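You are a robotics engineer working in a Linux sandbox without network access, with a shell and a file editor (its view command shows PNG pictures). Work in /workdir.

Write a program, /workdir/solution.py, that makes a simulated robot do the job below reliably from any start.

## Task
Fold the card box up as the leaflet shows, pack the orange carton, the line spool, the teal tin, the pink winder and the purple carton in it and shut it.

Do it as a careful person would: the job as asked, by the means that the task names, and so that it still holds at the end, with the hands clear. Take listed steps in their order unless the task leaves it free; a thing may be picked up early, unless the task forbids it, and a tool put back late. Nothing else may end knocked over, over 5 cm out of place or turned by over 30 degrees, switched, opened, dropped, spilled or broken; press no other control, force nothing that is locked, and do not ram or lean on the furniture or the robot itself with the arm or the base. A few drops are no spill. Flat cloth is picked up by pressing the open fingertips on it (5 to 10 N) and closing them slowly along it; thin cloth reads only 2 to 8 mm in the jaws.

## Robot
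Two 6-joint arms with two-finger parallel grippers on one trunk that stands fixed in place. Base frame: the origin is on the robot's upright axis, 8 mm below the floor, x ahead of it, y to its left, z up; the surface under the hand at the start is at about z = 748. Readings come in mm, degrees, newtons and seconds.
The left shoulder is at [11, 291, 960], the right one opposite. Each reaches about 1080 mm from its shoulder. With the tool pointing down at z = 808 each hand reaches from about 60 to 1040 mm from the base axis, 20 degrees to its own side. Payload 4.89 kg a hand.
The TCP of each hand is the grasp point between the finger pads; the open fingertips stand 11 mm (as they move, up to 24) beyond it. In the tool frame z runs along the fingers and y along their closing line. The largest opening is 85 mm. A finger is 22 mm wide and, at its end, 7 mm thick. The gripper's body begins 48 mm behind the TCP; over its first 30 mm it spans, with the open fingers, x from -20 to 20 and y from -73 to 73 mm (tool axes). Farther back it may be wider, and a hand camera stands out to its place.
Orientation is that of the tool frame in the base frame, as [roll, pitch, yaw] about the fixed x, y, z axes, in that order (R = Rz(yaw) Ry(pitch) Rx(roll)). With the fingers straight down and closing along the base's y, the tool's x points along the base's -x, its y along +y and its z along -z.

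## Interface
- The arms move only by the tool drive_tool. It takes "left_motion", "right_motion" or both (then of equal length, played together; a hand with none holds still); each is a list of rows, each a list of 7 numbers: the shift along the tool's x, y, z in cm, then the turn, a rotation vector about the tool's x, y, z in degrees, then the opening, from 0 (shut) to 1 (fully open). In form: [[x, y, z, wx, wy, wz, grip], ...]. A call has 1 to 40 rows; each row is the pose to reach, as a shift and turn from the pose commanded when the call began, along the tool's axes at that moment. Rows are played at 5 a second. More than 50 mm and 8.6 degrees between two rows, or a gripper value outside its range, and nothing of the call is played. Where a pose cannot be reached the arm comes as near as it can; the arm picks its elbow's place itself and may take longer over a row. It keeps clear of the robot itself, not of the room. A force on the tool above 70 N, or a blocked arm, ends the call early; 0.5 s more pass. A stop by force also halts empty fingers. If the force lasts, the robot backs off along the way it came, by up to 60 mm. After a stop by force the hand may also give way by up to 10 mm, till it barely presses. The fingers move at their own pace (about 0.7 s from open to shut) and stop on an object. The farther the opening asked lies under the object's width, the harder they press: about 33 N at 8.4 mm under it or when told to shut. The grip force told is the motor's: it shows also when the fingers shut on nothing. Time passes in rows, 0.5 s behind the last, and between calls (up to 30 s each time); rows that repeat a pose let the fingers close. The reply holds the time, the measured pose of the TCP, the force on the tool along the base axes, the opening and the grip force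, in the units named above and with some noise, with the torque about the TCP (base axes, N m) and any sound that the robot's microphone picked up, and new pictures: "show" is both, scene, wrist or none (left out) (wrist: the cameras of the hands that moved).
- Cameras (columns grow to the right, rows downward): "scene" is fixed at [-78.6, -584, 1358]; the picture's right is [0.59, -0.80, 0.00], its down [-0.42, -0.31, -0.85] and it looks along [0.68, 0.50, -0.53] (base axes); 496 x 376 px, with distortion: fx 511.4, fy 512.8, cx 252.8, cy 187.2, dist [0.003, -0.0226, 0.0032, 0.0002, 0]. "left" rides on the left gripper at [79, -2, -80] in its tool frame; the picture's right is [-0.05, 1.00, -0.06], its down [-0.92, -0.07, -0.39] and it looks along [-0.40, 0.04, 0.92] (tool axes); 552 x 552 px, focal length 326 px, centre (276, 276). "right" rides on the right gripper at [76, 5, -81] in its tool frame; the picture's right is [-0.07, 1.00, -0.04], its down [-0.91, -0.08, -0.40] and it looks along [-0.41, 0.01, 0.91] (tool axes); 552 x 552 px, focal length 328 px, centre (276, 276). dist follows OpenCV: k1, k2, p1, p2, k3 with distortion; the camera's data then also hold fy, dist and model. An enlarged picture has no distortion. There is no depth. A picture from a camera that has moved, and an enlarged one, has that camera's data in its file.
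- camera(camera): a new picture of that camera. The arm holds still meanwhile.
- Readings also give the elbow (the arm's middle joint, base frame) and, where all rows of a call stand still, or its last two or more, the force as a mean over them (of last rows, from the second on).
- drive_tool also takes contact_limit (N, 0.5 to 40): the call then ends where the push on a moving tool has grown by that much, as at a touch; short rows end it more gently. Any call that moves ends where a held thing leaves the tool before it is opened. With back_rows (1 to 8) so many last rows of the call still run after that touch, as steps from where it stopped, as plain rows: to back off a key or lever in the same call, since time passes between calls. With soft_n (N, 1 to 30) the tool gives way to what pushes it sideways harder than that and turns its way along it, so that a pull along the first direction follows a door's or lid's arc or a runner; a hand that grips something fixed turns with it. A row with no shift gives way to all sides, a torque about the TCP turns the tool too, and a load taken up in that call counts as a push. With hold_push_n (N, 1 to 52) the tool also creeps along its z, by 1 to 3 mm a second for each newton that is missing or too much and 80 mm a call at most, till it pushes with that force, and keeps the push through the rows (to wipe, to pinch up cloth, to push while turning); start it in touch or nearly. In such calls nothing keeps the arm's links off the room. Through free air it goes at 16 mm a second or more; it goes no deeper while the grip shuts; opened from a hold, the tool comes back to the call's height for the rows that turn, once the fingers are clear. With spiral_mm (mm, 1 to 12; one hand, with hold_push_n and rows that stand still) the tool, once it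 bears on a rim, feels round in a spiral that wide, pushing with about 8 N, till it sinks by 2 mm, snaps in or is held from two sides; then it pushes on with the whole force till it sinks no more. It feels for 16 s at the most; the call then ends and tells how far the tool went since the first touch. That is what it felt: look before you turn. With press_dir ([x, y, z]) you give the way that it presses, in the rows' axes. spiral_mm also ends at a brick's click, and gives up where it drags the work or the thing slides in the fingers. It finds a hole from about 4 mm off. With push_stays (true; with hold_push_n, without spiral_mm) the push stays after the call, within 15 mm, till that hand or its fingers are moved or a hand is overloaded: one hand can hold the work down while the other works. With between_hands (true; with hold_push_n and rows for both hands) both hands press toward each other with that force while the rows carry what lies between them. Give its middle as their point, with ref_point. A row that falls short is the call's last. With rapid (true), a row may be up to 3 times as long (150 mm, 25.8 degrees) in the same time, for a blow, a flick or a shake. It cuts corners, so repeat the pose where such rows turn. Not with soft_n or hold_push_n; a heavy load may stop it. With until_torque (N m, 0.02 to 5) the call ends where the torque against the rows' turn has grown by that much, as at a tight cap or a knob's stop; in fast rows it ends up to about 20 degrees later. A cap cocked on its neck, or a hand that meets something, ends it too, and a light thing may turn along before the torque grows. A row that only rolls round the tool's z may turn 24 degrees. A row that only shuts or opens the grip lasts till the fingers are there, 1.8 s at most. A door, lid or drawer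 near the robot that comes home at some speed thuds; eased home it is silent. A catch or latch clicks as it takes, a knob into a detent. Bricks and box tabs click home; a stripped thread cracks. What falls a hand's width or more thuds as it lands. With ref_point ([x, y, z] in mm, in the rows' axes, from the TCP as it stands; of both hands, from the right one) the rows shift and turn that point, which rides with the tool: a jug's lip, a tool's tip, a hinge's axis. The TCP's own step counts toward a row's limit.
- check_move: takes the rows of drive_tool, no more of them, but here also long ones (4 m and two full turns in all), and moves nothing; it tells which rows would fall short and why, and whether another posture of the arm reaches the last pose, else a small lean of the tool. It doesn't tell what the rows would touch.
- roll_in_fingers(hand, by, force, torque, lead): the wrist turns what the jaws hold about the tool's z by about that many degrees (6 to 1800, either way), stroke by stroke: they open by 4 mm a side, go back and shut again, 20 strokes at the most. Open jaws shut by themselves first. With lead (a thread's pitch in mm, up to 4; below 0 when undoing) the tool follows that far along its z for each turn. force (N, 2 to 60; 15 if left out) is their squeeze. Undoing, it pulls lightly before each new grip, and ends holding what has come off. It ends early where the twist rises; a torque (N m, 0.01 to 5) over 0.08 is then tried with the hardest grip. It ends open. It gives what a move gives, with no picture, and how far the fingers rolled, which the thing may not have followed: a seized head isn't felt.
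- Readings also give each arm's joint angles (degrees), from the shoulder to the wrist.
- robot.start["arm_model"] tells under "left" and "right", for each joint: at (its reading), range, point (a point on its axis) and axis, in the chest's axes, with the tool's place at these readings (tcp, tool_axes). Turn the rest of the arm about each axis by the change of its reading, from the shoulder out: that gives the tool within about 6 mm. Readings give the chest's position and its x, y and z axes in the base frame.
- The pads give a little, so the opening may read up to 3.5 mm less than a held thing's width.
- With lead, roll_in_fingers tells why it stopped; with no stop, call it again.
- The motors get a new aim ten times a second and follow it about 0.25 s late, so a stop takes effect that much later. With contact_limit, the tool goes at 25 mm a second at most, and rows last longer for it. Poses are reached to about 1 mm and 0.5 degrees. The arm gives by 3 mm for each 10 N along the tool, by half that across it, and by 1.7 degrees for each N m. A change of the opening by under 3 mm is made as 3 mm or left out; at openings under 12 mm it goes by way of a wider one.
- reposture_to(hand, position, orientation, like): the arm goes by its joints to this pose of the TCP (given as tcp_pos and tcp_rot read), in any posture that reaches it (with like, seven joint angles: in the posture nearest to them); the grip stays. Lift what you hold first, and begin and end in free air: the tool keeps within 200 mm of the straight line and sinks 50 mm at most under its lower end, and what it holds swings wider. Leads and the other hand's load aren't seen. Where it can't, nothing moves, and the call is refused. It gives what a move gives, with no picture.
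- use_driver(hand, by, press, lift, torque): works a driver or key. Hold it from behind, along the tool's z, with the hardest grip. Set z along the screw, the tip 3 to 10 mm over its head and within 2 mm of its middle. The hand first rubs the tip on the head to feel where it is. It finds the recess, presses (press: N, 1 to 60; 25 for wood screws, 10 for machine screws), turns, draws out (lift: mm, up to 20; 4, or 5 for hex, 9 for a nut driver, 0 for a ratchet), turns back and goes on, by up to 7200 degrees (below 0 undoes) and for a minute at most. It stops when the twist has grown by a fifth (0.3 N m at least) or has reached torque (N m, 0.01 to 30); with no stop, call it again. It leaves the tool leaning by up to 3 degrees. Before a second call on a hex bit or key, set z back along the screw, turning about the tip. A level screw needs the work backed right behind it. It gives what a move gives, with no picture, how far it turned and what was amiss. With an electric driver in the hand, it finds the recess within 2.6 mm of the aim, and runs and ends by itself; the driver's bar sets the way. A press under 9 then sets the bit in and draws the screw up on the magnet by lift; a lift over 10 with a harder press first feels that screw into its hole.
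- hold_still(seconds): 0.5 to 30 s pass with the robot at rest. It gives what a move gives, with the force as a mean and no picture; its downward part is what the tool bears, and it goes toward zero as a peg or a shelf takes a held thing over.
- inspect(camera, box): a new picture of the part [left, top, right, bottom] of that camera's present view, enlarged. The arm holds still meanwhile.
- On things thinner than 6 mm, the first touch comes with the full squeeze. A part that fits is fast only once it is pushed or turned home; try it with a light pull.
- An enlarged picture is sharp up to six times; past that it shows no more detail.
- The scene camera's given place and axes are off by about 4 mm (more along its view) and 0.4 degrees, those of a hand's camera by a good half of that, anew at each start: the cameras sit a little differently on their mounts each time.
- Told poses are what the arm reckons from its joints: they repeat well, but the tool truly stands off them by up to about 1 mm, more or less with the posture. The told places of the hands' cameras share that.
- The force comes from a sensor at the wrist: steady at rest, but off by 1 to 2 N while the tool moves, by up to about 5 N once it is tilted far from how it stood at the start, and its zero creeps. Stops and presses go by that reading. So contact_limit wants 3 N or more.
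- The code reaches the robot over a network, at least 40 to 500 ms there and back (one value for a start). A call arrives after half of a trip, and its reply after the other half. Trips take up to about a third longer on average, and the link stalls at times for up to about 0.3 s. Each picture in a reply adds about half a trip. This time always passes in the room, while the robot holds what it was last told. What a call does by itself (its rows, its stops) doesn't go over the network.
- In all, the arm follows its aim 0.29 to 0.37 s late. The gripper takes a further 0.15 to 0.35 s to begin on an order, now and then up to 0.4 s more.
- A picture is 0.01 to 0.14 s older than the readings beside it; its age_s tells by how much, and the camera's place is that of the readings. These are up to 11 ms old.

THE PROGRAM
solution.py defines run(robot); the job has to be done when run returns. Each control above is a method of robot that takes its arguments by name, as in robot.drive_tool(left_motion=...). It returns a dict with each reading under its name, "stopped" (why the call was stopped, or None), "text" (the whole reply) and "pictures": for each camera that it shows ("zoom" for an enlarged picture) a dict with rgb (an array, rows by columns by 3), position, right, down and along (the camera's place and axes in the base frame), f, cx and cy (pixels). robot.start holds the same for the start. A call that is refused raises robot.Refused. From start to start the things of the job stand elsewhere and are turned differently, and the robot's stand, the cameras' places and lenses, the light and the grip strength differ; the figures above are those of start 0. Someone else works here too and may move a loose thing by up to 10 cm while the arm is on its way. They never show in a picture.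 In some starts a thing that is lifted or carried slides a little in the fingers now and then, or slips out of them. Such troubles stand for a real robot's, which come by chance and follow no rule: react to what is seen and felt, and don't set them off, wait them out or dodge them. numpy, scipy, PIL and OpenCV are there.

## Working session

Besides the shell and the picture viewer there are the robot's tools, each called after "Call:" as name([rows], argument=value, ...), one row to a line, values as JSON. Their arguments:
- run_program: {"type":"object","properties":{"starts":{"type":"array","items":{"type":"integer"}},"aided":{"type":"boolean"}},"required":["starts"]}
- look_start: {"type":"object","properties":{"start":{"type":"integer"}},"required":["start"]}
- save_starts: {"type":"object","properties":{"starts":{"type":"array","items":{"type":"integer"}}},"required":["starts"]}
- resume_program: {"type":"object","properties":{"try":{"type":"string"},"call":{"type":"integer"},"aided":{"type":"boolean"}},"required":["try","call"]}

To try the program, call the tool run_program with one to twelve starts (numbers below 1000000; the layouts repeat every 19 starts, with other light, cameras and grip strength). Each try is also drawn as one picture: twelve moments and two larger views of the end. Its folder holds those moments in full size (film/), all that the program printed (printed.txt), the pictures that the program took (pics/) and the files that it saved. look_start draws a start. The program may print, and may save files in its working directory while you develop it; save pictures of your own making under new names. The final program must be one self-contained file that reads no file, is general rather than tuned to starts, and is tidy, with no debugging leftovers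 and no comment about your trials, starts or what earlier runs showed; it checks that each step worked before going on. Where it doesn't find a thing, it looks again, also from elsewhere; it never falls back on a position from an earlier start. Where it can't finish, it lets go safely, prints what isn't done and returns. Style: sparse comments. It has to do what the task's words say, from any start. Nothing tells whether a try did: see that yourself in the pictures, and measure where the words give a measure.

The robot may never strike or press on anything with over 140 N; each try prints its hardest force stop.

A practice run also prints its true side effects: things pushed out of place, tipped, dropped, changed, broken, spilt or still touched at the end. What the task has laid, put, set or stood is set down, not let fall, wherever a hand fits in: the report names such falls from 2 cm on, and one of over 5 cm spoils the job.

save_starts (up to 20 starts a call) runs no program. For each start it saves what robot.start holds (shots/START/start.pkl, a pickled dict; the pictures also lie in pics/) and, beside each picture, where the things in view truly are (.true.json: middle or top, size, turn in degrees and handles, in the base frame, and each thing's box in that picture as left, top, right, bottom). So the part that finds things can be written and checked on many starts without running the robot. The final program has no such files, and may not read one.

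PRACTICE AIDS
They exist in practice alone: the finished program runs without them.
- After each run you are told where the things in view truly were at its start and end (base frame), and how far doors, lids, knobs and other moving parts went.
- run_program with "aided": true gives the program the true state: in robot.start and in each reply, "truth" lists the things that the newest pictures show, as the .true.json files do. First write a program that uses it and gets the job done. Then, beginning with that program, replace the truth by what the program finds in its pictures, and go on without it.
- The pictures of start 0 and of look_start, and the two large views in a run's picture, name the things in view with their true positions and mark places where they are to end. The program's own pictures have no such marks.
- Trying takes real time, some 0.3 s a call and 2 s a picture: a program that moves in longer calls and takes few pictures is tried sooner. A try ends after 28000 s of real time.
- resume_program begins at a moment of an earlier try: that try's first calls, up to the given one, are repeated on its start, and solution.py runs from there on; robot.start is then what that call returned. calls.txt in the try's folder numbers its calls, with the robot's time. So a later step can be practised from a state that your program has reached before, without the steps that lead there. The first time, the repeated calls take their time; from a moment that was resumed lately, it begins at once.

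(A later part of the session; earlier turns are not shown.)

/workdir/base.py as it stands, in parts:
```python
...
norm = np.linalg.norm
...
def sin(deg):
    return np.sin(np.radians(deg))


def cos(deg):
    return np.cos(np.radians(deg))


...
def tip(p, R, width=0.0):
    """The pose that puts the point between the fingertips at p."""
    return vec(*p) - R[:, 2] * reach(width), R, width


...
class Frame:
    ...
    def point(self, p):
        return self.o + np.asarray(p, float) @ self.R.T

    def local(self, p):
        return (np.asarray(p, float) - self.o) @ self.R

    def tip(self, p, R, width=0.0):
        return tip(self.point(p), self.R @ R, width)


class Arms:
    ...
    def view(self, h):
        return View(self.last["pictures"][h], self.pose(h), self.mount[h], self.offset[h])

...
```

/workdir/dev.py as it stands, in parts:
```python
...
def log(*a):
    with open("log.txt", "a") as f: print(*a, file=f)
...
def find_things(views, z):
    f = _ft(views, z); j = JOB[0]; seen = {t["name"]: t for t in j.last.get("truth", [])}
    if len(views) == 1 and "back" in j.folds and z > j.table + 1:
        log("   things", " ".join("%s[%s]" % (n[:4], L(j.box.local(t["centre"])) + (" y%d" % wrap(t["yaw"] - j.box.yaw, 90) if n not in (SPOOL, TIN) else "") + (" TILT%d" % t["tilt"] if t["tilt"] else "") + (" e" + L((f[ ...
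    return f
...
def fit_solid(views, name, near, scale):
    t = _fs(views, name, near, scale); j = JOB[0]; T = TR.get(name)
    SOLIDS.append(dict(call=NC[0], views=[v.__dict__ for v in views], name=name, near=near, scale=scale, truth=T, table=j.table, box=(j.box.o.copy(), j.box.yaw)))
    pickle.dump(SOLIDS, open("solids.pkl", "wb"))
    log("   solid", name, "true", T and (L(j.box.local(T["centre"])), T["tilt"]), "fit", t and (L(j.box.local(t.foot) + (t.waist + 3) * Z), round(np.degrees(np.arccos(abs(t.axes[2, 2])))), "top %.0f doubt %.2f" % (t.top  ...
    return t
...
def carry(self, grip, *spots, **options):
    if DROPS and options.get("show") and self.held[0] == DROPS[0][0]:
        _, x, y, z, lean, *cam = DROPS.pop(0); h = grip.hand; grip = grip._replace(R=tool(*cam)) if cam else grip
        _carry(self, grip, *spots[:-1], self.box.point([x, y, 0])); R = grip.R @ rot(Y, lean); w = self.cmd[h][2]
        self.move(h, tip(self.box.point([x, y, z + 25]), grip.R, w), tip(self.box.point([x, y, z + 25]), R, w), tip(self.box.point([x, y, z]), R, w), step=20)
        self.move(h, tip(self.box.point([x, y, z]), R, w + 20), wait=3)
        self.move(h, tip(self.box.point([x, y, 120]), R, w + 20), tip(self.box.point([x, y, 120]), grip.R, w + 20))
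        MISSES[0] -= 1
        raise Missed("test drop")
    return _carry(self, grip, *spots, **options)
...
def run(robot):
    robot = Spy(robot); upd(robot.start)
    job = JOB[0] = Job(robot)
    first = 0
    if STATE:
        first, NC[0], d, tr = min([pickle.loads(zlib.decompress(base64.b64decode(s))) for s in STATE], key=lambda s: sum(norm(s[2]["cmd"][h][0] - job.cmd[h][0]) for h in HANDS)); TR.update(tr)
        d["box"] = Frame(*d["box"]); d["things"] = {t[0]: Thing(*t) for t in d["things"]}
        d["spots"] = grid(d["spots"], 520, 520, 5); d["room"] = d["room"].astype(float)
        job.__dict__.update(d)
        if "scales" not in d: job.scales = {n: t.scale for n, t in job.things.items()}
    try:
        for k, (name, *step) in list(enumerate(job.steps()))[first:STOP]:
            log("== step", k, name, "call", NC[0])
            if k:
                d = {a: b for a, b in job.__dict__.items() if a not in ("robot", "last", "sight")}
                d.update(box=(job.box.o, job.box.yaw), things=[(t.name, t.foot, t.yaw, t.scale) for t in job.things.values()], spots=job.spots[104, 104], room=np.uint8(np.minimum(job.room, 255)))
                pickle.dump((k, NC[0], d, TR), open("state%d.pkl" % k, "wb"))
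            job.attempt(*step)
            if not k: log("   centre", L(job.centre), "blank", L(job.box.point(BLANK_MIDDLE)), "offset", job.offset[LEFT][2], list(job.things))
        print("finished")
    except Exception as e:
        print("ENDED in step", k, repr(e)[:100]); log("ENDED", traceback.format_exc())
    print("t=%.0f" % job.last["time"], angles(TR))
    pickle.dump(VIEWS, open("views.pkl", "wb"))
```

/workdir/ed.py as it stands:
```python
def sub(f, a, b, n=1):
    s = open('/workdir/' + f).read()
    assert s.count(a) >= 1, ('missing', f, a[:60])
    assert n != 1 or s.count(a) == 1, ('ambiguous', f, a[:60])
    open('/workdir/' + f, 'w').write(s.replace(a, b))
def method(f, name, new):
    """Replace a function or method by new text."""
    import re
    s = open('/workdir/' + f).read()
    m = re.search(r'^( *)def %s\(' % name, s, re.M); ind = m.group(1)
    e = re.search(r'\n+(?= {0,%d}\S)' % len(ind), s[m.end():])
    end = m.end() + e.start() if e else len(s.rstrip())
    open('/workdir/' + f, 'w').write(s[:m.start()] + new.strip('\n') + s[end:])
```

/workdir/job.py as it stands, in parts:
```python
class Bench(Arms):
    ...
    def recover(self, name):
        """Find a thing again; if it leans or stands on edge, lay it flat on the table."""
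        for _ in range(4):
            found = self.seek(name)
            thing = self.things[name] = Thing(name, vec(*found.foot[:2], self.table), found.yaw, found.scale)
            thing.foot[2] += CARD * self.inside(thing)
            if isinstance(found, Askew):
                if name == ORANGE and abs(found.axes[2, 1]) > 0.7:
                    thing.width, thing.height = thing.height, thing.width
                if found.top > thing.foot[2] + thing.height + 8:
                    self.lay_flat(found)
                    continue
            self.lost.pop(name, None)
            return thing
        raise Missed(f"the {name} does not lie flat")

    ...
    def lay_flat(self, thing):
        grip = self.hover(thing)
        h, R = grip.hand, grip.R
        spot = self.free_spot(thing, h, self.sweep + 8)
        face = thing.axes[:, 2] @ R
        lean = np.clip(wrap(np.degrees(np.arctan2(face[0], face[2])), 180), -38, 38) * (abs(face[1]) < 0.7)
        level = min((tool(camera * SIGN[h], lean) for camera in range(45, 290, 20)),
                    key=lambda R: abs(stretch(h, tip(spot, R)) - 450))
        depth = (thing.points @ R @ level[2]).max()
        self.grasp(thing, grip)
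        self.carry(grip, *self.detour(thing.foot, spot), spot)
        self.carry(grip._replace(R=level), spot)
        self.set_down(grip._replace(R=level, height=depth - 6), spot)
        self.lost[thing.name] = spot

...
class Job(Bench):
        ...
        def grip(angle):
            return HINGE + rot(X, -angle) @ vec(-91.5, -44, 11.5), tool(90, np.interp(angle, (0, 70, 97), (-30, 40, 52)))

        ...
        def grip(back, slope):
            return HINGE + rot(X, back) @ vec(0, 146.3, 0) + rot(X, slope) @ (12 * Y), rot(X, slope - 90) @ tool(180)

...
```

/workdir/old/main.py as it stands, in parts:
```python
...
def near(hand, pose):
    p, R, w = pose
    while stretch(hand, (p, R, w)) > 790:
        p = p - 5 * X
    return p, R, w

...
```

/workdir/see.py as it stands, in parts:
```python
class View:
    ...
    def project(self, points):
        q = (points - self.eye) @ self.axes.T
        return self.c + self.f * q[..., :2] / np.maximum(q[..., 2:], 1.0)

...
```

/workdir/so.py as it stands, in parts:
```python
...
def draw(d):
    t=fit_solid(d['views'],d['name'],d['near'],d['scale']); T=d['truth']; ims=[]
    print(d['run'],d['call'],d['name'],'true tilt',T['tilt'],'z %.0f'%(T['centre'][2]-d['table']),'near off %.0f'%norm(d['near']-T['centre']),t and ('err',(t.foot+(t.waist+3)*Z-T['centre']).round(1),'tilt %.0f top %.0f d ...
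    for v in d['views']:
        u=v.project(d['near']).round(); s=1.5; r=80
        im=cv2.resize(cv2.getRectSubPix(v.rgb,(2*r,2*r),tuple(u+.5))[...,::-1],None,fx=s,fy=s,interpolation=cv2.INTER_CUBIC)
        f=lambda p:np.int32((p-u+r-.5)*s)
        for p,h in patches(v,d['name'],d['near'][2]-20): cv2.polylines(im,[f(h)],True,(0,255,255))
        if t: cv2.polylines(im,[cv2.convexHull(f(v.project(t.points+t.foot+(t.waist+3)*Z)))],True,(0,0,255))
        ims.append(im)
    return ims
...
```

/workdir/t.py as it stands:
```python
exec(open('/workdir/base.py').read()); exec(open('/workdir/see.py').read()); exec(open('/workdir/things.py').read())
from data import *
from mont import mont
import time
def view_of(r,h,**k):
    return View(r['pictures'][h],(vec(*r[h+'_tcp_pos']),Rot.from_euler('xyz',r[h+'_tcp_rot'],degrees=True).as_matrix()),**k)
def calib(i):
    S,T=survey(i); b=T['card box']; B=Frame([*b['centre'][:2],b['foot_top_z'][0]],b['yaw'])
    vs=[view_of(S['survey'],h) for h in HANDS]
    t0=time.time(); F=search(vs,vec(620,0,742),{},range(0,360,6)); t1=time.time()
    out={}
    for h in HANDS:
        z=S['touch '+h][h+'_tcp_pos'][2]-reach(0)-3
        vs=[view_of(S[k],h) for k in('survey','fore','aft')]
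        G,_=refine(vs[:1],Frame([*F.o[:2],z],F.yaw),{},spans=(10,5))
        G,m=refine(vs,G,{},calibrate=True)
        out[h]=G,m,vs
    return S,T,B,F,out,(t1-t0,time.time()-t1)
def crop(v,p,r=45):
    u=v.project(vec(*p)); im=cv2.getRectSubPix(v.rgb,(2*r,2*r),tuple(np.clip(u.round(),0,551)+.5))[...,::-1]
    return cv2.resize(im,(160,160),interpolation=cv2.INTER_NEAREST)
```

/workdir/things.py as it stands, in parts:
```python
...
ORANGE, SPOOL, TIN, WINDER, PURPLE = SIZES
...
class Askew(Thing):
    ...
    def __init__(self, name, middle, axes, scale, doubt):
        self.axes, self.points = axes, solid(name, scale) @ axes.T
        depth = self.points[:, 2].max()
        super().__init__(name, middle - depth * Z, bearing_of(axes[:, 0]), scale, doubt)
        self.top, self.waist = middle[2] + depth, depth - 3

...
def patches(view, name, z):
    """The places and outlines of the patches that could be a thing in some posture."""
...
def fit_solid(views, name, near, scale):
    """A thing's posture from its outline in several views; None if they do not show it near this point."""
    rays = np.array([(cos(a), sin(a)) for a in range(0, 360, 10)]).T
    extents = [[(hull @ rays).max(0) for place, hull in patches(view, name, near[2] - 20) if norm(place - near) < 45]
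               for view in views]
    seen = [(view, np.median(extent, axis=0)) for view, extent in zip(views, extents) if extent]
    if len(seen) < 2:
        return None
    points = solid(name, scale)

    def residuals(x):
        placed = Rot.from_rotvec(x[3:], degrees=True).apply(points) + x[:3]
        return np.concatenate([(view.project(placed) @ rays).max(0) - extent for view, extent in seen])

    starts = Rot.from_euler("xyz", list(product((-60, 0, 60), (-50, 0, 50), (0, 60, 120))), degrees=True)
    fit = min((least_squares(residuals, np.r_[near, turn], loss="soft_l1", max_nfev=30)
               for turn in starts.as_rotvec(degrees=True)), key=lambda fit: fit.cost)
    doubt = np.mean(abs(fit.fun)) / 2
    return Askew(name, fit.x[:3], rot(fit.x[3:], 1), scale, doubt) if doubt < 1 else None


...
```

```bash
cd /workdir && ./cl 042_start1 311 345 150 | sed 's/ | .*//' ; python3 so.py 042_start1:
```

```text
311 travel R[150.0,181.6,201.6] F[-1,0,-0] w85.0/0
312 travel R[98.9,165.9,147.2] F[-1,1,-0] w85.0/0
313 travel R[194.2,89.2,147.5] F[-1,1,0] w85.0/0
314 travel R[255.7,195.3,147.3] F[-1,1,0] w85.0/0
   things oran[-33,44,13 y4 unseen]
   things oran[-33,44,13 y4 unseen]
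   things oran[-33,44,13 y4 unseen]
315 travel R[191.2,104.3,74.7] F[-1,1,0] w85.0/0
   things oran[-33,44,13 y4 unseen]
316 grasp R[190.5,103.5,45.2] F[-2,1,0] w71.0/0
317 lower R[190.7,103.6,7.2] F[-1,1,-0] w71.0/0
318 grasp R[191.0,103.6,7.7] F[-2,1,-1] w51.1/16
319 carry R[190.9,103.4,54.9] F[-2,1,-1] w51.1/17
320 carry R[-47.5,-11.3,54.2] F[-1,0,-1] w51.1/16
   things oran[-33,44,13 y4 unseen] line[-48,-11,57 e-0,0]
321 set_down R[-47.3,-13.2,49.2] F[-1,1,-0] w51.1/16
322 set_down R[-47.2,-12.4,8.7] F[-1,1,1] w51.1/17
323 set_down R[-47.2,-12.5,8.9] F[-1,0,-0] w57.0/0
324 set_down R[-47.3,-12.4,62.8] F[-1,0,-1] w57.0/0
325 travel R[-8.4,81.2,202.3] F[-1,0,0] w85.0/0
   fit True like 0.55/0.61 at 499,-148,740 -90 back 33 err -0.4,0.3,0.3
   things oran[-33,44,13 y4 e-0,1] line[-46,-13,12 e-0,1]
== step 14 pack the teal tin call 325
326 travel R[-40.6,33.3,203.1] F[-1,1,0] w85.0/0
327 travel L[-170.8,79.3,389.4] F[-0,0,-1] w85.0/0 R[169.0,79.7,390.6] F[-2,1,-1] w85.0/0
328 travel L[-280.8,39.4,169.9] F[-0,0,-0]
329 travel R[108.9,-33.3,147.0] F[-1,1,0] w85.0/0
330 travel R[229.5,-31.0,147.5] F[-2,0,0] w85.0/0
331 travel R[210.0,90.1,148.7] F[-1,0,0] w85.0/0
   things oran[-33,44,13 y4 unseen] line[-46,-13,12 unseen]
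   things oran[-33,44,13 y4 unseen] line[-46,-13,12 unseen]
   things oran[-33,44,13 y4 unseen] line[-46,-13,12 unseen]
   solid teal tin true ('223,-15,22', 88) fit ('222,-14,22', 87, 'top 44 doubt 0.55')
332 travel R[222.4,-15.0,86.6] F[-1,0,-0] w85.0/0
333 grasp R[222.5,-14.2,57.1] F[-1,0,0] w61.9/0
334 lower R[222.4,-14.2,19.5] F[-1,0,-1] w61.9/0
335 grasp R[222.7,-14.6,19.8] F[-1,0,-1] w44.1/24
336 carry R[222.4,-14.5,65.0] F[-1,0,-1] w39.2/0
   ! stopped in row 3 (right hand): the held thing left the tool; the commanded pose is now the measured one
   MISSED 336 pack ('teal tin',) stopped in row 3 (right hand): the held thing left the tool; the commanded pose is now the measured one
ENDED Traceback (most recent call last):
  File "solution.py", line 1545, in spied
    try: return step(*a)
                ~~~~^^^^
  File "solution.py", line 1339, in pack
    thing = self.where(name)
  File "solution.py", line 888, in where
    return self.recover(name) if name in self.lost or name not in self.things else self.things[name]
           ~~~~~~~~~~~~^^^^^^
  File "solution.py", line 881, in recover
    self.lay_flat(found)
    ~~~~~~~~~~~~~^^^^^^^
  File "solution.py", line 899, in lay_flat
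    self.grasp(thing, grip)
    ~~~~~~~~~~^^^^^^^^^^^^^
  File "solution.py", line 975, in grasp
    self.carry(grip, thing.foot)
    ~~~~~~~~~~^^^^^^^^^^^^^^^^^^
  File "solution.py", line 1540, in carry
    return _carry(self, grip, *spots, **options)
  File "solution.py", line 979, in carry
    self.move(h, *[tip([x, y, z], grip.R, self.cmd[h][2]) for x, y, _ in spots], step=25, wait=1, **options)
    ~~~~~~~~~^^^^^^^^^^^^^^^^^^^^^^^^^^^^^^^^^^^^^^^^^^^^^^^^^^^^^^^^^^^^^^^^^^^^^^^^^^^^^^^^^^^^^^^^^^^^^^^
  File "solution.py", line 179, in move
    return self.drive({h: poses}, **options)
           ~~~~~~~~~~^^^^^^^^^^^^^^^^^^^^^^^
  File "solution.py", line 166, in drive
    expect("as was asked" in self.last["stopped"], self.last["stopped"])
    ~~~~~~^^^^^^^^^^^^^^^^^^^^^^^^^^^^^^^^^^^^^^^^^^^^^^^^^^^^^^^^^^^^^^
  File "solution.py", line 25, in expect
    raise Missed(complaint)
>.Missed: stopped in row 3 (right hand): the held thing left the tool; the commanded pose is now the measured one

During handling of the above exception, another exception occurred:

Traceback (most recent call last):
  File "solution.py", line 1570, in run
    job.attempt(*step)
    ~~~~~~~~~~~^^^^^^^
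  File "solution.py", line 1550, in attempt
    return _attempt(self, spied, *args)
  File "solution.py", line 1016, in attempt
    return step(*args)
  File "solution.py", line 1548, in spied
    if MISSES[0] > MAXMISS: raise SystemError("too many")
                            ^^^^^^^^^^^^^^^^^^^^^^^^^^^^^
SystemError: too many

042_start1 331 teal tin true tilt 88 z 22 near off 8 ('err', array([0.1, 0.5, 0.2]), 'tilt 87 top 44 doubt 0.55')
```

View /workdir/v/a.png

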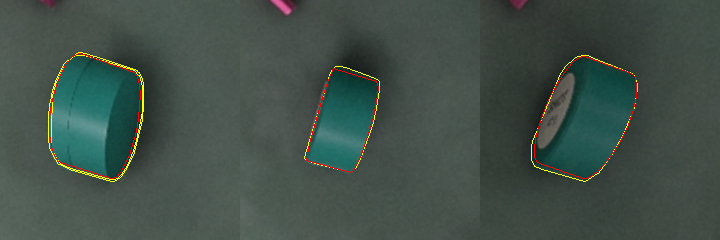

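```bash
cd /workdir && python3 - <<'E'
from ed import *
sub('things.py','self.top, self.waist = middle[2] + depth, depth - 3','self.top, self.waist = middle[2] + depth, max(depth - 10, 7)')
sub('job.py','height=depth - 6','height=depth - 12')
sub('dev.py','(t.waist + 3) * Z','(t.top - t.foot[2]) / 2 * Z')
sub('so.py','(t.waist+3)*Z','(t.top-t.foot[2])/2*Z',2)
sub('dev.py','''log("ENDED", traceback.format_exc())''','''log("ENDED", "" if isinstance(e, (SystemError, Missed)) else traceback.format_exc())''')
sub('dev.py','''z > j.table + 1:''','''z > j.table + 2:''')
E
./mk 039_start1:11 'DROPS=[(SPOOL,190,150,35,-85,90),(TIN,92,10,50,0),(WINDER,-20,-12,54,0),(PURPLE,88,20,54,0)]' 'MAXMISS=2'
```

```text
resume 039_start1 call 272
```

Call:
resume_program(try="039_start1", call=272, aided=true)

```text
start 1: the program ran to its end; ended at 1359 s after 138 calls; force stops 1, the hardest at 88 N; side effects: none; picture: runs/043_start1/film.png
truly, at the start (base frame, mm): card box middle [563.0, -187.0, 741.0], turned 33.0 degrees; orange carton middle [700.0, -18.0, 750.0], turned -94.0 degrees; card box inside top [562.0, -185.0, 743.0], turned 33.0 degrees; line spool middle [608.0, -395.0, 749.0], turned 8.0 degrees; teal tin middle [408.0, -288.0, 751.0], turned 144.0 degrees; pink winder middle [470.0, -460.0, 750.0], turned -171.0 degrees; purple carton middle [590.0, 71.0, 750.0], turned 111.0 degrees; card box right lid wing middle [563.0, -3.0, 741.0], turned to 0.0 degrees (shut 90.0, open 0.0); card box lid flap middle [442.0, -3.0, 741.0], turned to 0.0 degrees (shut 90.0, open 0.0); card box right back ear middle [613.0, -61.0, 741.0], turned to 0.0 degrees (shut 90.0, open 0.0); card box lid middle [480.0, -60.0, 741.0], turned to -0.0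 degrees (shut 90.0, open 0.0); card box left front ear middle [514.0, -314.0, 741.0], turned to 0.0 degrees (shut 90.0, open 0.0); card box back wall middle [520.0, -121.0, 741.0], turned to -0.0 degrees (shut 90.0, open 0.0); card box right side middle [656.0, -126.0, 741.0], turned to 0.0 degrees (shut 90.0, open 0.0); card box left side middle [471.0, -248.0, 741.0], turned to 0.0 degrees (shut 90.0, open 0.0); card box left lid wing middle [394.0, -114.0, 741.0], turned to 0.0 degrees (shut 90.0, open 0.0)
truly, at the end (base frame, mm): card box middle [490.0, -151.0, 741.0], turned -90.0 degrees; orange carton middle [535.0, -118.0, 753.0], turned -87.0 degrees; card box inside top [492.0, -151.0, 743.0], turned -90.0 degrees; line spool middle [477.0, -104.0, 752.0], turned 53.0 degrees; teal tin middle [483.0, -371.0, 762.0], turned -155.0 degrees; pink winder middle [470.0, -460.0, 750.0], turned -171.0 degrees; purple carton middle [592.0, 112.0, 750.0], turned 111.0 degrees; varnish tin middle [968.0, -580.0, 776.0], turned -88.0 degrees; primer tin middle [877.0, -557.0, 765.0], turned -28.0 degrees; card box left lid wing middle [620.0, -65.0, 806.0], turned to 94.6 degrees (shut 90.0, open 0.0); card box left side middle [490.0, -59.0, 761.0], turned to 90.0 degrees (shut 90.0, open 0.0); card box left back ear middle [547.0, -81.0, 760.0], turned to 87.3 degrees (shut 90.0, open 0.0); card box leaflet middle [953.0, -203.0, 873.0], turned -99.0 degrees; card box lid flap middle [668.0, -151.0, 838.0], turned to 64.6 degrees (shut 90.0, open 0.0); card box lid middle [626.0, -151.0, 793.0], turned to -0.1 degrees (shut 90.0, open 0.0); card box back wall middle [565.0, -151.0, 752.0], turned to 34.0 degrees (shut 90.0, open 0.0)
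truly, parts that move: card box right lid wing turns from 90 (shut) to 0 (open) degrees: 0 at the start, 0 to 94.8 on the way, 94.7 at the end; card box lid flap turns from 90 (shut) to 0 (open) degrees: 0 at the start, 0 to 64.6 on the way, 64.6 at the end; card box right back ear turns from 90 (shut) to 0 (open) degrees: 0 at the start, 0 to 94.6 on the way, 94.6 at the end; card box lid turns from 90 (shut) to 0 (open) degrees: -0 at the start, -0.1 to 0.2 on the way, -0.1 at the end; card box left front ear turns from 90 (shut) to 0 (open) degrees: 0 at the start, 0 to 89.5 on the way, 89.5 at the end; card box back wall turns from 90 (shut) to 0 (open) degrees: -0 at the start, -0 to 37 on the way, 34 at the end; card box right side turns from 90 (shut) to 0 (open) degrees: 0 at the start, 0 to 91.9 on the way, 91.9 at the end; card box left side turns from 90 (shut) to 0 (open) degrees: 0 at the start, 0 to 90 on the way, 90 at the end
missed 303 pack ('line spool',) stopped in row 14 (right hand): the force on the tool passed its limit at 88 N (the readin
missed 335 pack ('line spool',) stopped in row 13 (right hand): the held thing left the tool; the commanded pose is now th
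missed 410 pack ('line spool',) the line spool is not to be seen
ENDED in step 13 SystemError('too many')
t=1359 BW=34 FW=89 IW=89 LBE=87 LFE=89 LLW=94 LS=90 LF=64 RBE=94 RFE=89 RLW=94 RS=91 WT=89
```

```bash
cd /workdir && ./cl 043_start1 302 352 150 | sed 's/ | .*//' | grep -v "^[0-9]* travel"; python3 so.py 043_start1:0,1,2,3
```

```text
302 carry R[190.1,149.9,55.4] F[-1,0,-0] w51.4/17
303 carry R[191.4,122.4,69.4] F[-1,-4,6] w51.4/17
   ! stopped in row 14 (right hand): the force on the tool passed its limit at 88 N (the readings are from after the stop); the commanded pose is now 
   MISSED 303 pack ('line spool',) stopped in row 14 (right hand): the force on the tool passed its limit at 88 N (the readings are from after the sto
304 retreat R[191.4,119.5,70.1] F[-1,-1,5] w51.4/16
   ! stopped in row 3 (right hand): touch
305 retreat R[190.8,117.6,70.8] F[-3,1,6] w59.1/0
306 retreat R[188.4,118.2,186.0] F[-1,-1,2] w59.1/0
   fit True like 0.55/0.60 at 489,-151,740 -90 back 35 err -0.3,0.6,-0.0
   things oran[-33,46,13 y2 e0,0]
   solid line spool true ('294,127,9', 180) fit ('293,128,12', 17, 'top 28 doubt 0.55')
315 grasp R[293.3,128.3,39.9] F[-1,1,1] w71.0/0
316 lower R[293.3,128.7,2.3] F[-1,1,-0] w71.0/0
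317 grasp R[293.2,128.3,2.5] F[-1,0,-1] w51.4/16
318 carry R[293.2,128.5,54.4] F[-1,1,-1] w51.4/17
319 carry R[291.8,128.0,54.2] F[-1,1,-1] w51.4/17
320 carry R[292.2,128.8,55.0] F[-1,1,-1] w51.4/17
321 set_down R[291.7,127.7,35.5] F[-1,1,-1] w51.4/17
322 set_down R[291.6,128.3,3.5] F[-1,1,-0] w51.4/17
   ! stopped in row 14 (right hand): touch
323 set_down R[291.6,128.4,3.7] F[-1,0,-1] w57.0/0
324 set_down R[292.5,128.3,50.9] F[-1,1,-2] w57.0/0
   solid line spool true ('296,128,9', 180) fit ('296,129,12', 20, 'top 29 doubt 0.55')
330 grasp R[295.7,129.2,39.9] F[-1,1,-0] w71.0/0
331 lower R[295.6,128.9,1.9] F[-1,0,0] w71.0/0
332 grasp R[295.5,128.9,2.4] F[-2,1,-1] w51.4/16
333 carry R[295.7,128.6,55.2] F[-1,1,-1] w51.4/17
334 carry R[296.9,128.9,55.1] F[-1,0,-1] w51.4/17
335 carry R[296.8,128.1,53.7] F[-1,0,-1] w47.6/0
   ! stopped in row 13 (right hand): the held thing left the tool; the commanded pose is now the measured one
   MISSED 335 pack ('line spool',) stopped in row 13 (right hand): the held thing left the tool; the commanded pose is now the measured one
336 retreat R[296.5,128.1,55.2] F[-1,0,0] w55.6/0
337 retreat R[296.4,127.5,171.1] F[-1,0,-0] w55.6/0
   fit True like 0.66/0.67 at 489,-151,740 -90 back 35 err -0.2,0.5,-0.0
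   things oran[-33,46,13 y2 e0,1]
   solid line spool true ('332,161,9', 180) fit ('332,163,12', 21, 'top 30 doubt 0.69')
346 grasp R[332.0,162.4,40.7] F[-1,0,-0] w72.1/0
347 lower R[331.9,162.5,2.8] F[-1,1,-0] w72.1/0
348 grasp R[332.0,162.3,3.1] F[-1,1,-1] w51.4/16
349 carry R[331.9,162.1,55.2] F[-1,1,-1] w51.4/17
350 carry R[332.1,163.1,55.9] F[-1,1,-1] w51.4/16
351 carry R[332.0,162.9,55.3] F[-1,1,-1] w51.4/16
352 set_down R[332.3,163.2,36.0] F[-1,1,-1] w51.4/17
043_start1 313 line spool true tilt 180 z 9 near off 11 ('err', array([1.5, 0.6, 2.3]), 'tilt 17 top 28 doubt 0.55')
043_start1 328 line spool true tilt 180 z 9 near off 11 ('err', array([1.6, 0.1, 2.8]), 'tilt 20 top 29 doubt 0.55')
043_start1 344 line spool true tilt 180 z 9 near off 12 ('err', array([ 1.2, -0.3,  3.2]), 'tilt 21 top 30 doubt 0.69')
043_start1 359 line spool true tilt 180 z 9 near off 11 ('err', array([0.7, 0.1, 1.3]), 'tilt 14 top 26 doubt 0.70')
```

View /workdir/v/a.png

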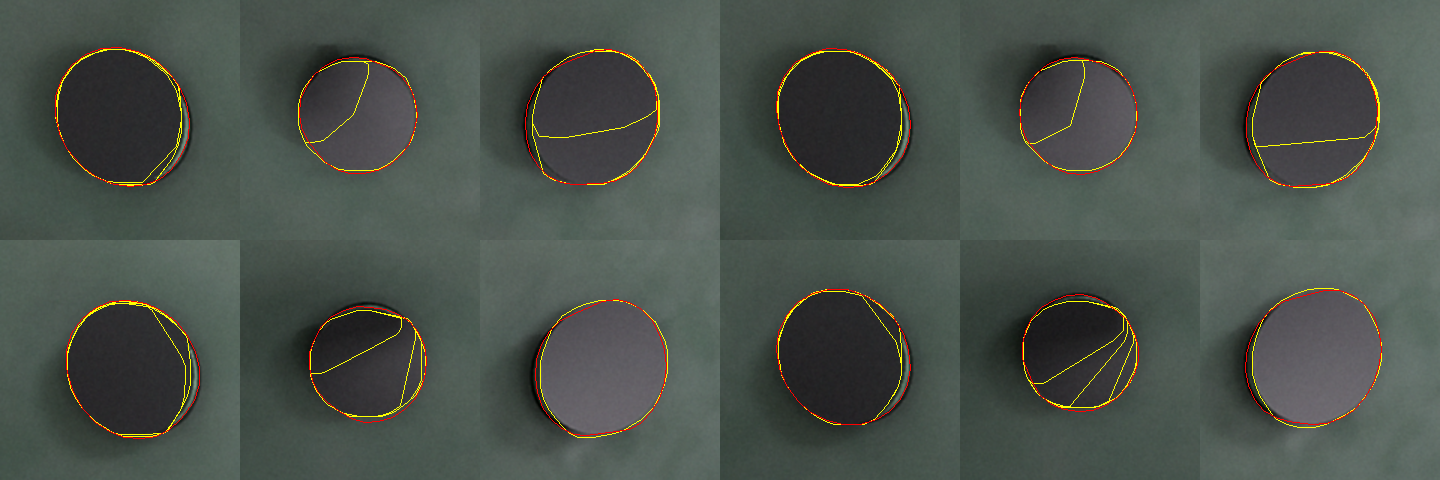

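```bash
cd /workdir && python3 - <<'E'
from ed import *
sub('things.py','self.top, self.waist = middle[2] + depth, max(depth - 10, 7)','self.middle, self.waist = middle, max(depth - 10, 7)')
sub('things.py','''        return np.concatenate([(view.project(placed) @ rays).max(0) - extent for view, extent in seen])
''','''        sunk = max(z - placed[:, 2].min(), 0)
        return np.concatenate([[20 * sunk], *((view.project(placed) @ rays).max(0) - extent for view, extent in seen)])
''')
sub('things.py','''    rays = np.array([(cos(a), sin(a)) for a in range(0, 360, 10)]).T
    extents = [[(hull @ rays).max(0) for place, hull in patches(view, name, near[2] - 20) if norm(place - near) < 45]''','''    z, rays = near[2] - 20, np.array([(cos(a), sin(a)) for a in range(0, 360, 10)]).T
    extents = [[(hull @ rays).max(0) for place, hull in patches(view, name, z) if norm(place - near) < 45]''')
sub('job.py','''                if name == ORANGE and abs(found.axes[2, 1]) > 0.7:
                    thing.width, thing.height = thing.height, thing.width
                if found.top > thing.foot[2] + thing.height + 8:
''','''                if abs(found.axes[2, 2]) < 0.7:
                    thing.width, thing.height = thing.height, thing.width
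                if thing.height > 29 or found.middle[2] > thing.foot[2] + thing.height / 2 + 6.5:
''')
sub('dev.py','j.box.local(t.foot) + (t.top - t.foot[2]) / 2 * Z','j.box.local(t.middle)')
sub('dev.py','"top %.0f doubt %.2f" % (t.top - j.table, t.doubt)','"doubt %.2f" % t.doubt')
sub('so.py','t.foot+(t.top-t.foot[2])/2*Z','t.middle',2)
sub('so.py',"top %.0f ","");sub('so.py',"t.top-d['table'],","")
E
python3 so.py 043_start1:0,1,2,3 041_start1:0,1 042_start1:0;  grep "solid" runs/043_start1/log.txt | tail -n +4 | head -3
./mk 039_start1:11 'DROPS=[(SPOOL,170,-90,33,-85,325),(TIN,92,10,50,0),(WINDER,-20,-12,54,0),(PURPLE,88,20,54,0)]' 'MAXMISS=1'
```

```text
043_start1 313 line spool true tilt 180 z 9 near off 11 ('err', array([1.3, 0.5, 0.8]), 'tilt 2 doubt 0.70')
043_start1 328 line spool true tilt 180 z 9 near off 11 ('err', array([ 1.4, -0. ,  0.8]), 'tilt 2 doubt 0.71')
043_start1 344 line spool true tilt 180 z 9 near off 12 ('err', array([ 0.8, -0.4,  0.7]), 'tilt 2 doubt 0.74')
043_start1 359 line spool true tilt 180 z 9 near off 11 ('err', array([0.4, 0. , 0. ]), 'tilt 0 doubt 0.78')
041_start1 314 line spool true tilt 0 z 9 near off 11 ('err', array([0.3, 0.5, 2.8]), 'tilt 7 doubt 0.74')
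041_start1 329 line spool true tilt 0 z 9 near off 11 ('err', array([0.9, 0.6, 4.6]), 'tilt 11 doubt 0.63')
042_start1 331 teal tin true tilt 88 z 22 near off 8 ('err', array([0.1, 0.5, 0.2]), 'tilt 87 doubt 0.55')
   solid line spool true ('336,161,9', 180) fit ('336,162,11', 14, 'top 26 doubt 0.70')
   solid line spool true ('336,161,9', 180) fit ('336,162,10', 13, 'top 25 doubt 0.71')
   solid line spool true ('-47,-13,12', 180) fit None
resume 039_start1 call 272
```

Call:
resume_program(try="039_start1", call=272, aided=true)

```text
start 1: the program ran to its end; ended at 1266 s after 118 calls; force stops 1, the hardest at 142 N; side effects: none; picture: runs/044_start1/film.png
truly, at the start (base frame, mm): card box middle [563.0, -187.0, 741.0], turned 33.0 degrees; orange carton middle [700.0, -18.0, 750.0], turned -94.0 degrees; card box inside top [562.0, -185.0, 743.0], turned 33.0 degrees; line spool middle [608.0, -395.0, 749.0], turned 8.0 degrees; teal tin middle [408.0, -288.0, 751.0], turned 144.0 degrees; pink winder middle [470.0, -460.0, 750.0], turned -171.0 degrees; purple carton middle [590.0, 71.0, 750.0], turned 111.0 degrees; card box right lid wing middle [563.0, -3.0, 741.0], turned to 0.0 degrees (shut 90.0, open 0.0); card box lid flap middle [442.0, -3.0, 741.0], turned to 0.0 degrees (shut 90.0, open 0.0); card box right back ear middle [613.0, -61.0, 741.0], turned to 0.0 degrees (shut 90.0, open 0.0); card box lid middle [480.0, -60.0, 741.0], turned to -0.0 degrees (shut 90.0, open 0.0); card box left front ear middle [514.0, -314.0, 741.0], turned to 0.0 degrees (shut 90.0, open 0.0); card box back wall middle [520.0, -121.0, 741.0], turned to -0.0 degrees (shut 90.0, open 0.0); card box right side middle [656.0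, -126.0, 741.0], turned to 0.0 degrees (shut 90.0, open 0.0); card box left side middle [471.0, -248.0, 741.0], turned to 0.0 degrees (shut 90.0, open 0.0); card box left lid wing middle [394.0, -114.0, 741.0], turned to 0.0 degrees (shut 90.0, open 0.0)
truly, at the end (base frame, mm): card box middle [500.0, -148.0, 741.0], turned -90.0 degrees; orange carton middle [534.0, -115.0, 753.0], turned -90.0 degrees; card box inside top [501.0, -148.0, 743.0], turned -90.0 degrees; line spool middle [487.0, -102.0, 752.0], turned 99.0 degrees; teal tin middle [487.0, -170.0, 754.0], turned 115.0 degrees; pink winder middle [470.0, -460.0, 750.0], turned -171.0 degrees; purple carton middle [592.0, 112.0, 750.0], turned 111.0 degrees; card box left lid wing middle [627.0, -62.0, 809.0], turned to 94.6 degrees (shut 90.0, open 0.0); card box left side middle [500.0, -56.0, 761.0], turned to 90.0 degrees (shut 90.0, open 0.0); card box left back ear middle [554.0, -78.0, 760.0], turned to 94.7 degrees (shut 90.0, open 0.0); card box lid flap middle [673.0, -149.0, 844.0], turned to 64.6 degrees (shut 90.0, open 0.0); card box lid middle [633.0, -148.0, 797.0], turned to 0.1 degrees (shut 90.0, open 0.0); card box wall top middle [444.0, -148.0, 780.0], turned to 89.2 degrees (shut 90.0, open 0.0); card box back wall middle [574.0, -148.0, 753.0], turned to 36.7 degrees (shut 90.0, open 0.0); card box inner wall middle [448.0, -148.0, 761.0], turned to 89.7 degrees (shut 90.0, open 0.0); card box front wall middle [440.0, -148.0, 761.0], turned to 89.2 degrees (shut 90.0, open 0.0)
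truly, parts that move: card box right lid wing turns from 90 (shut) to 0 (open) degrees: 0 at the start, 0 to 94.8 on the way, 94.7 at the end; card box lid flap turns from 90 (shut) to 0 (open) degrees: 0 at the start, 0 to 64.6 on the way, 64.6 at the end; card box right back ear turns from 90 (shut) to 0 (open) degrees: 0 at the start, 0 to 94.6 on the way, 94.6 at the end; card box lid turns from 90 (shut) to 0 (open) degrees: -0 at the start, -0 to 0.2 on the way, 0.1 at the end; card box left front ear turns from 90 (shut) to 0 (open) degrees: 0 at the start, 0 to 89.5 on the way, 89.5 at the end; card box back wall turns from 90 (shut) to 0 (open) degrees: -0 at the start, -0 to 37 on the way, 36.7 at the end; card box right side turns from 90 (shut) to 0 (open) degrees: 0 at the start, 0 to 92 on the way, 92 at the end; card box left side turns from 90 (shut) to 0 (open) degrees: 0 at the start, 0 to 90 on the way, 90 at the end
missed 303 pack ('line spool',) stopped in row 13 (right hand): the force on the tool passed its limit at 142 N (the readi
missed 354 pack ('teal tin',) test drop
missed 390 pack ('teal tin',) a pose is out of reach
ENDED in step 14 SystemError('too many')
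t=1265 BW=36 FW=89 IW=89 LBE=94 LFE=89 LLW=94 LS=90 LF=64 RBE=94 RFE=89 RLW=94 RS=92 WT=89
```

```bash
cd /workdir && python3 - <<'E'
from ed import *
sub('dev.py','tip(self.box.point([x, y, z]), R, w), step=20)','tip(self.box.point([x, y, z]), R, w), step=5, contact_limit=8)')
sub('dev.py','h = grip.hand; grip =','h = grip.hand; assert abs(lean) <= 55 and z >= 45; grip =')
E
./cl 044_start1 302 392 150 | sed 's/ | .*//' | grep -v "^[0-9]* travel" | cut -c1-130; ./cl 044_start1 386 391 260 | sed 's/ | .*//'; python3 so.py 044_start1:
```

```text
302 carry R[170.6,-89.7,54.9] F[-1,1,-1] w51.1/20
303 carry R[168.3,-91.1,59.8] F[-3,-3,-3] w51.1/20
   ! right hand out of reach, approached as far as the arm can: row 12 (row 12: joint 6 at its end (1 is at the shoulder); short b
   MISSED 303 pack ('line spool',) stopped in row 13 (right hand): the force on the tool passed its limit at 142 N (the readings a
304 retreat R[168.2,-90.6,61.4] F[-1,2,0] w51.1/20
   ! stopped in row 1 (right hand): touch
305 retreat R[169.3,-89.3,61.8] F[-1,1,-1] w59.8/0
306 retreat R[170.6,-88.9,184.8] F[-1,1,-0] w59.8/0
   fit True like 0.55/0.63 at 499,-150,740 -90 back 33 err -0.7,1.1,0.1
   things oran[-34,35,13 y0 e0,0]
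   things oran[-34,35,13 y0 unseen]
315 grasp R[141.9,-119.8,45.5] F[-2,1,0] w71.0/0
316 lower R[141.8,-119.7,7.2] F[-1,1,0] w71.0/0
317 grasp R[141.9,-120.0,7.0] F[-2,1,-1] w50.8/20
318 carry R[142.0,-119.6,54.8] F[-1,1,-1] w50.8/20
319 carry R[-48.4,-12.0,54.8] F[-1,0,-1] w50.8/20
   things oran[-34,35,13 y0 unseen] line[-48,-12,57 e-1,-0]
320 set_down R[-46.6,-11.5,48.7] F[-1,1,-1] w50.8/20
321 set_down R[-46.6,-11.8,9.8] F[-1,1,0] w50.8/20
   ! stopped in row 14 (right hand): touch
322 set_down R[-46.9,-11.9,9.9] F[-2,1,0] w56.7/0
323 set_down R[-47.6,-11.9,63.2] F[-1,0,-1] w56.7/0
   fit True like 0.60/0.64 at 500,-149,740 -90 back 34 err -0.2,0.5,0.1
   things oran[-33,34,13 y0 e-1,1] line[-46,-13,12 e0,1]
== step 14 pack the teal tin call 324
   solid teal tin true ('222,-16,22', 88) fit ('221,-16,23', 88, 'doubt 0.49')
332 grasp R[221.2,-16.4,51.2] F[-1,0,-0] w62.3/0
333 lower R[221.2,-16.2,13.3] F[-2,0,-0] w62.3/0
334 grasp R[221.4,-16.0,13.5] F[-1,1,-1] w44.1/25
335 carry R[221.3,-16.3,59.7] F[-1,0,-2] w44.1/25
336 carry R[218.9,-16.3,58.4] F[-2,0,-2] w44.1/25
337 carry R[219.1,-16.2,58.8] F[-1,1,-2] w44.1/25
338 set_down R[219.4,-16.6,49.0] F[-1,1,-1] w44.1/25
339 set_down R[219.6,-15.9,16.9] F[-2,1,1] w44.1/25
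   ! stopped in row 14 (right hand): touch
340 set_down R[219.9,-16.3,16.5] F[-2,1,-0] w50.0/0
341 set_down R[219.6,-16.6,63.4] F[-1,1,-1] w50.0/0
   things oran[-33,34,13 y0 unseen] line[-46,-13,12 unseen]
347 grasp R[232.2,-1.0,45.3] F[-1,1,0] w64.8/0
348 lower R[232.3,-0.6,7.4] F[-1,1,-0] w64.8/0
349 grasp R[232.5,-1.1,7.6] F[-1,0,-1] w44.8/16
350 carry R[232.2,-0.9,54.8] F[-2,1,-1] w44.8/16
351 carry R[92.5,9.7,54.6] F[-1,1,-1] w44.8/16
352 carry R[91.9,10.3,50.9] F[-1,0,-1] w44.8/16
353 carry R[92.1,10.3,49.8] F[-1,0,0] w61.6/0
354 carry R[91.9,10.1,120.6] F[-1,1,-1] w61.6/0
   MISSED 354 pack ('teal tin',) test drop
355 retreat R[91.9,10.2,122.7] F[-2,0,-1] w69.6/0
356 retreat R[92.0,10.1,173.8] F[-2,0,-1] w69.6/0
   fit True like 0.60/0.65 at 499,-148,740 -90 back 33 err -0.2,0.8,0.3
   things oran[-33,35,13 y0 e0,1] line[-46,-12,12 e1,1]
   solid teal tin true ('151,25,11', 180) fit ('150,25,11', 0, 'doubt 0.45')
   things oran[-33,35,13 y0 unseen] line[-46,-12,12 unseen]
   solid teal tin true ('151,25,11', 180) fit ('151,25,11', 0, 'doubt 0.49')
370 grasp R[151.1,24.9,44.9] F[-1,1,0] w64.8/0
371 lower R[150.0,25.2,6.7] F[-1,0,-0] w64.8/0
372 grasp R[150.2,25.1,6.9] F[-1,1,-0] w44.1/21
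373 carry R[150.8,24.8,54.1] F[-2,1,-2] w44.1/21
374 carry R[21.4,-11.6,54.5] F[-1,1,-2] w44.1/20
   things oran[-33,35,13 y0 unseen] line[-46,-12,12 unseen] teal[22,-12,58 TILT180 unseen]
375 set_down R[22.2,-12.2,48.4] F[-2,1,-1] w44.1/21
376 set_down R[22.2,-11.7,9.8] F[-2,1,0] w44.1/20
   ! stopped in row 14 (right hand): touch
377 set_down R[22.3,-12.0,9.6] F[-2,1,-0] w50.0/0
378 set_down R[22.2,-13.1,62.3] F[-1,1,-1] w50.0/0
   fit True like 0.52/0.60 at 499,-148,740 -90 back 38 err 0.4,0.6,0.2
   things oran[-33,34,13 y0 e-1,0] line[-46,-13,12 e0,1] teal[22,-12,14 TILT180 unseen]
   solid teal tin true ('22,-12,14', 180) fit None
   ! right hand out of reach, approached as far as the arm can: row 4 (row 4: the arm would meet the robot's body; short by 14.0 m
   MISSED 390 pack ('teal tin',) a pose is out of reach
ENDED 
386 travel L[-229.1,-11.4,300.1] F[-0,1,-1] w84.7/0 R[230.8,-10.4,300.6] F[-1,1,0] w85.0/0
387 travel L[-230.4,118.5,299.8] F[-0,-0,0] w84.7/0 R[229.7,119.8,299.6] F[-2,0,-1] w85.0/0
388 travel L[-279.3,39.0,170.2] F[1,1,0]
389 travel R[231.7,-208.4,148.3] F[-2,1,0] w85.0/0
390 travel R[315.9,-274.6,159.5] F[-2,1,-0] w85.0/0
   ! right hand out of reach, approached as far as the arm can: row 4 (row 4: the arm would meet the robot's body; short by 14.0 mm and 0.0 degrees)
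   MISSED 390 pack ('teal tin',) a pose is out of reach
ENDED 
044_start1 330 teal tin true tilt 88 z 22 near off 8 ('err', array([0.1, 0.5, 0.6]), 'tilt 88 doubt 0.49')
044_start1 363 teal tin true tilt 180 z 11 near off 9 ('err', array([ 0.5,  0.4, -0.7]), 'tilt 0 doubt 0.45')
044_start1 368 teal tin true tilt 180 z 11 near off 9 ('err', array([ 0.3, -0. , -0.7]), 'tilt 0 doubt 0.49')
044_start1 383 teal tin true tilt 180 z 14 near off 6 None
```

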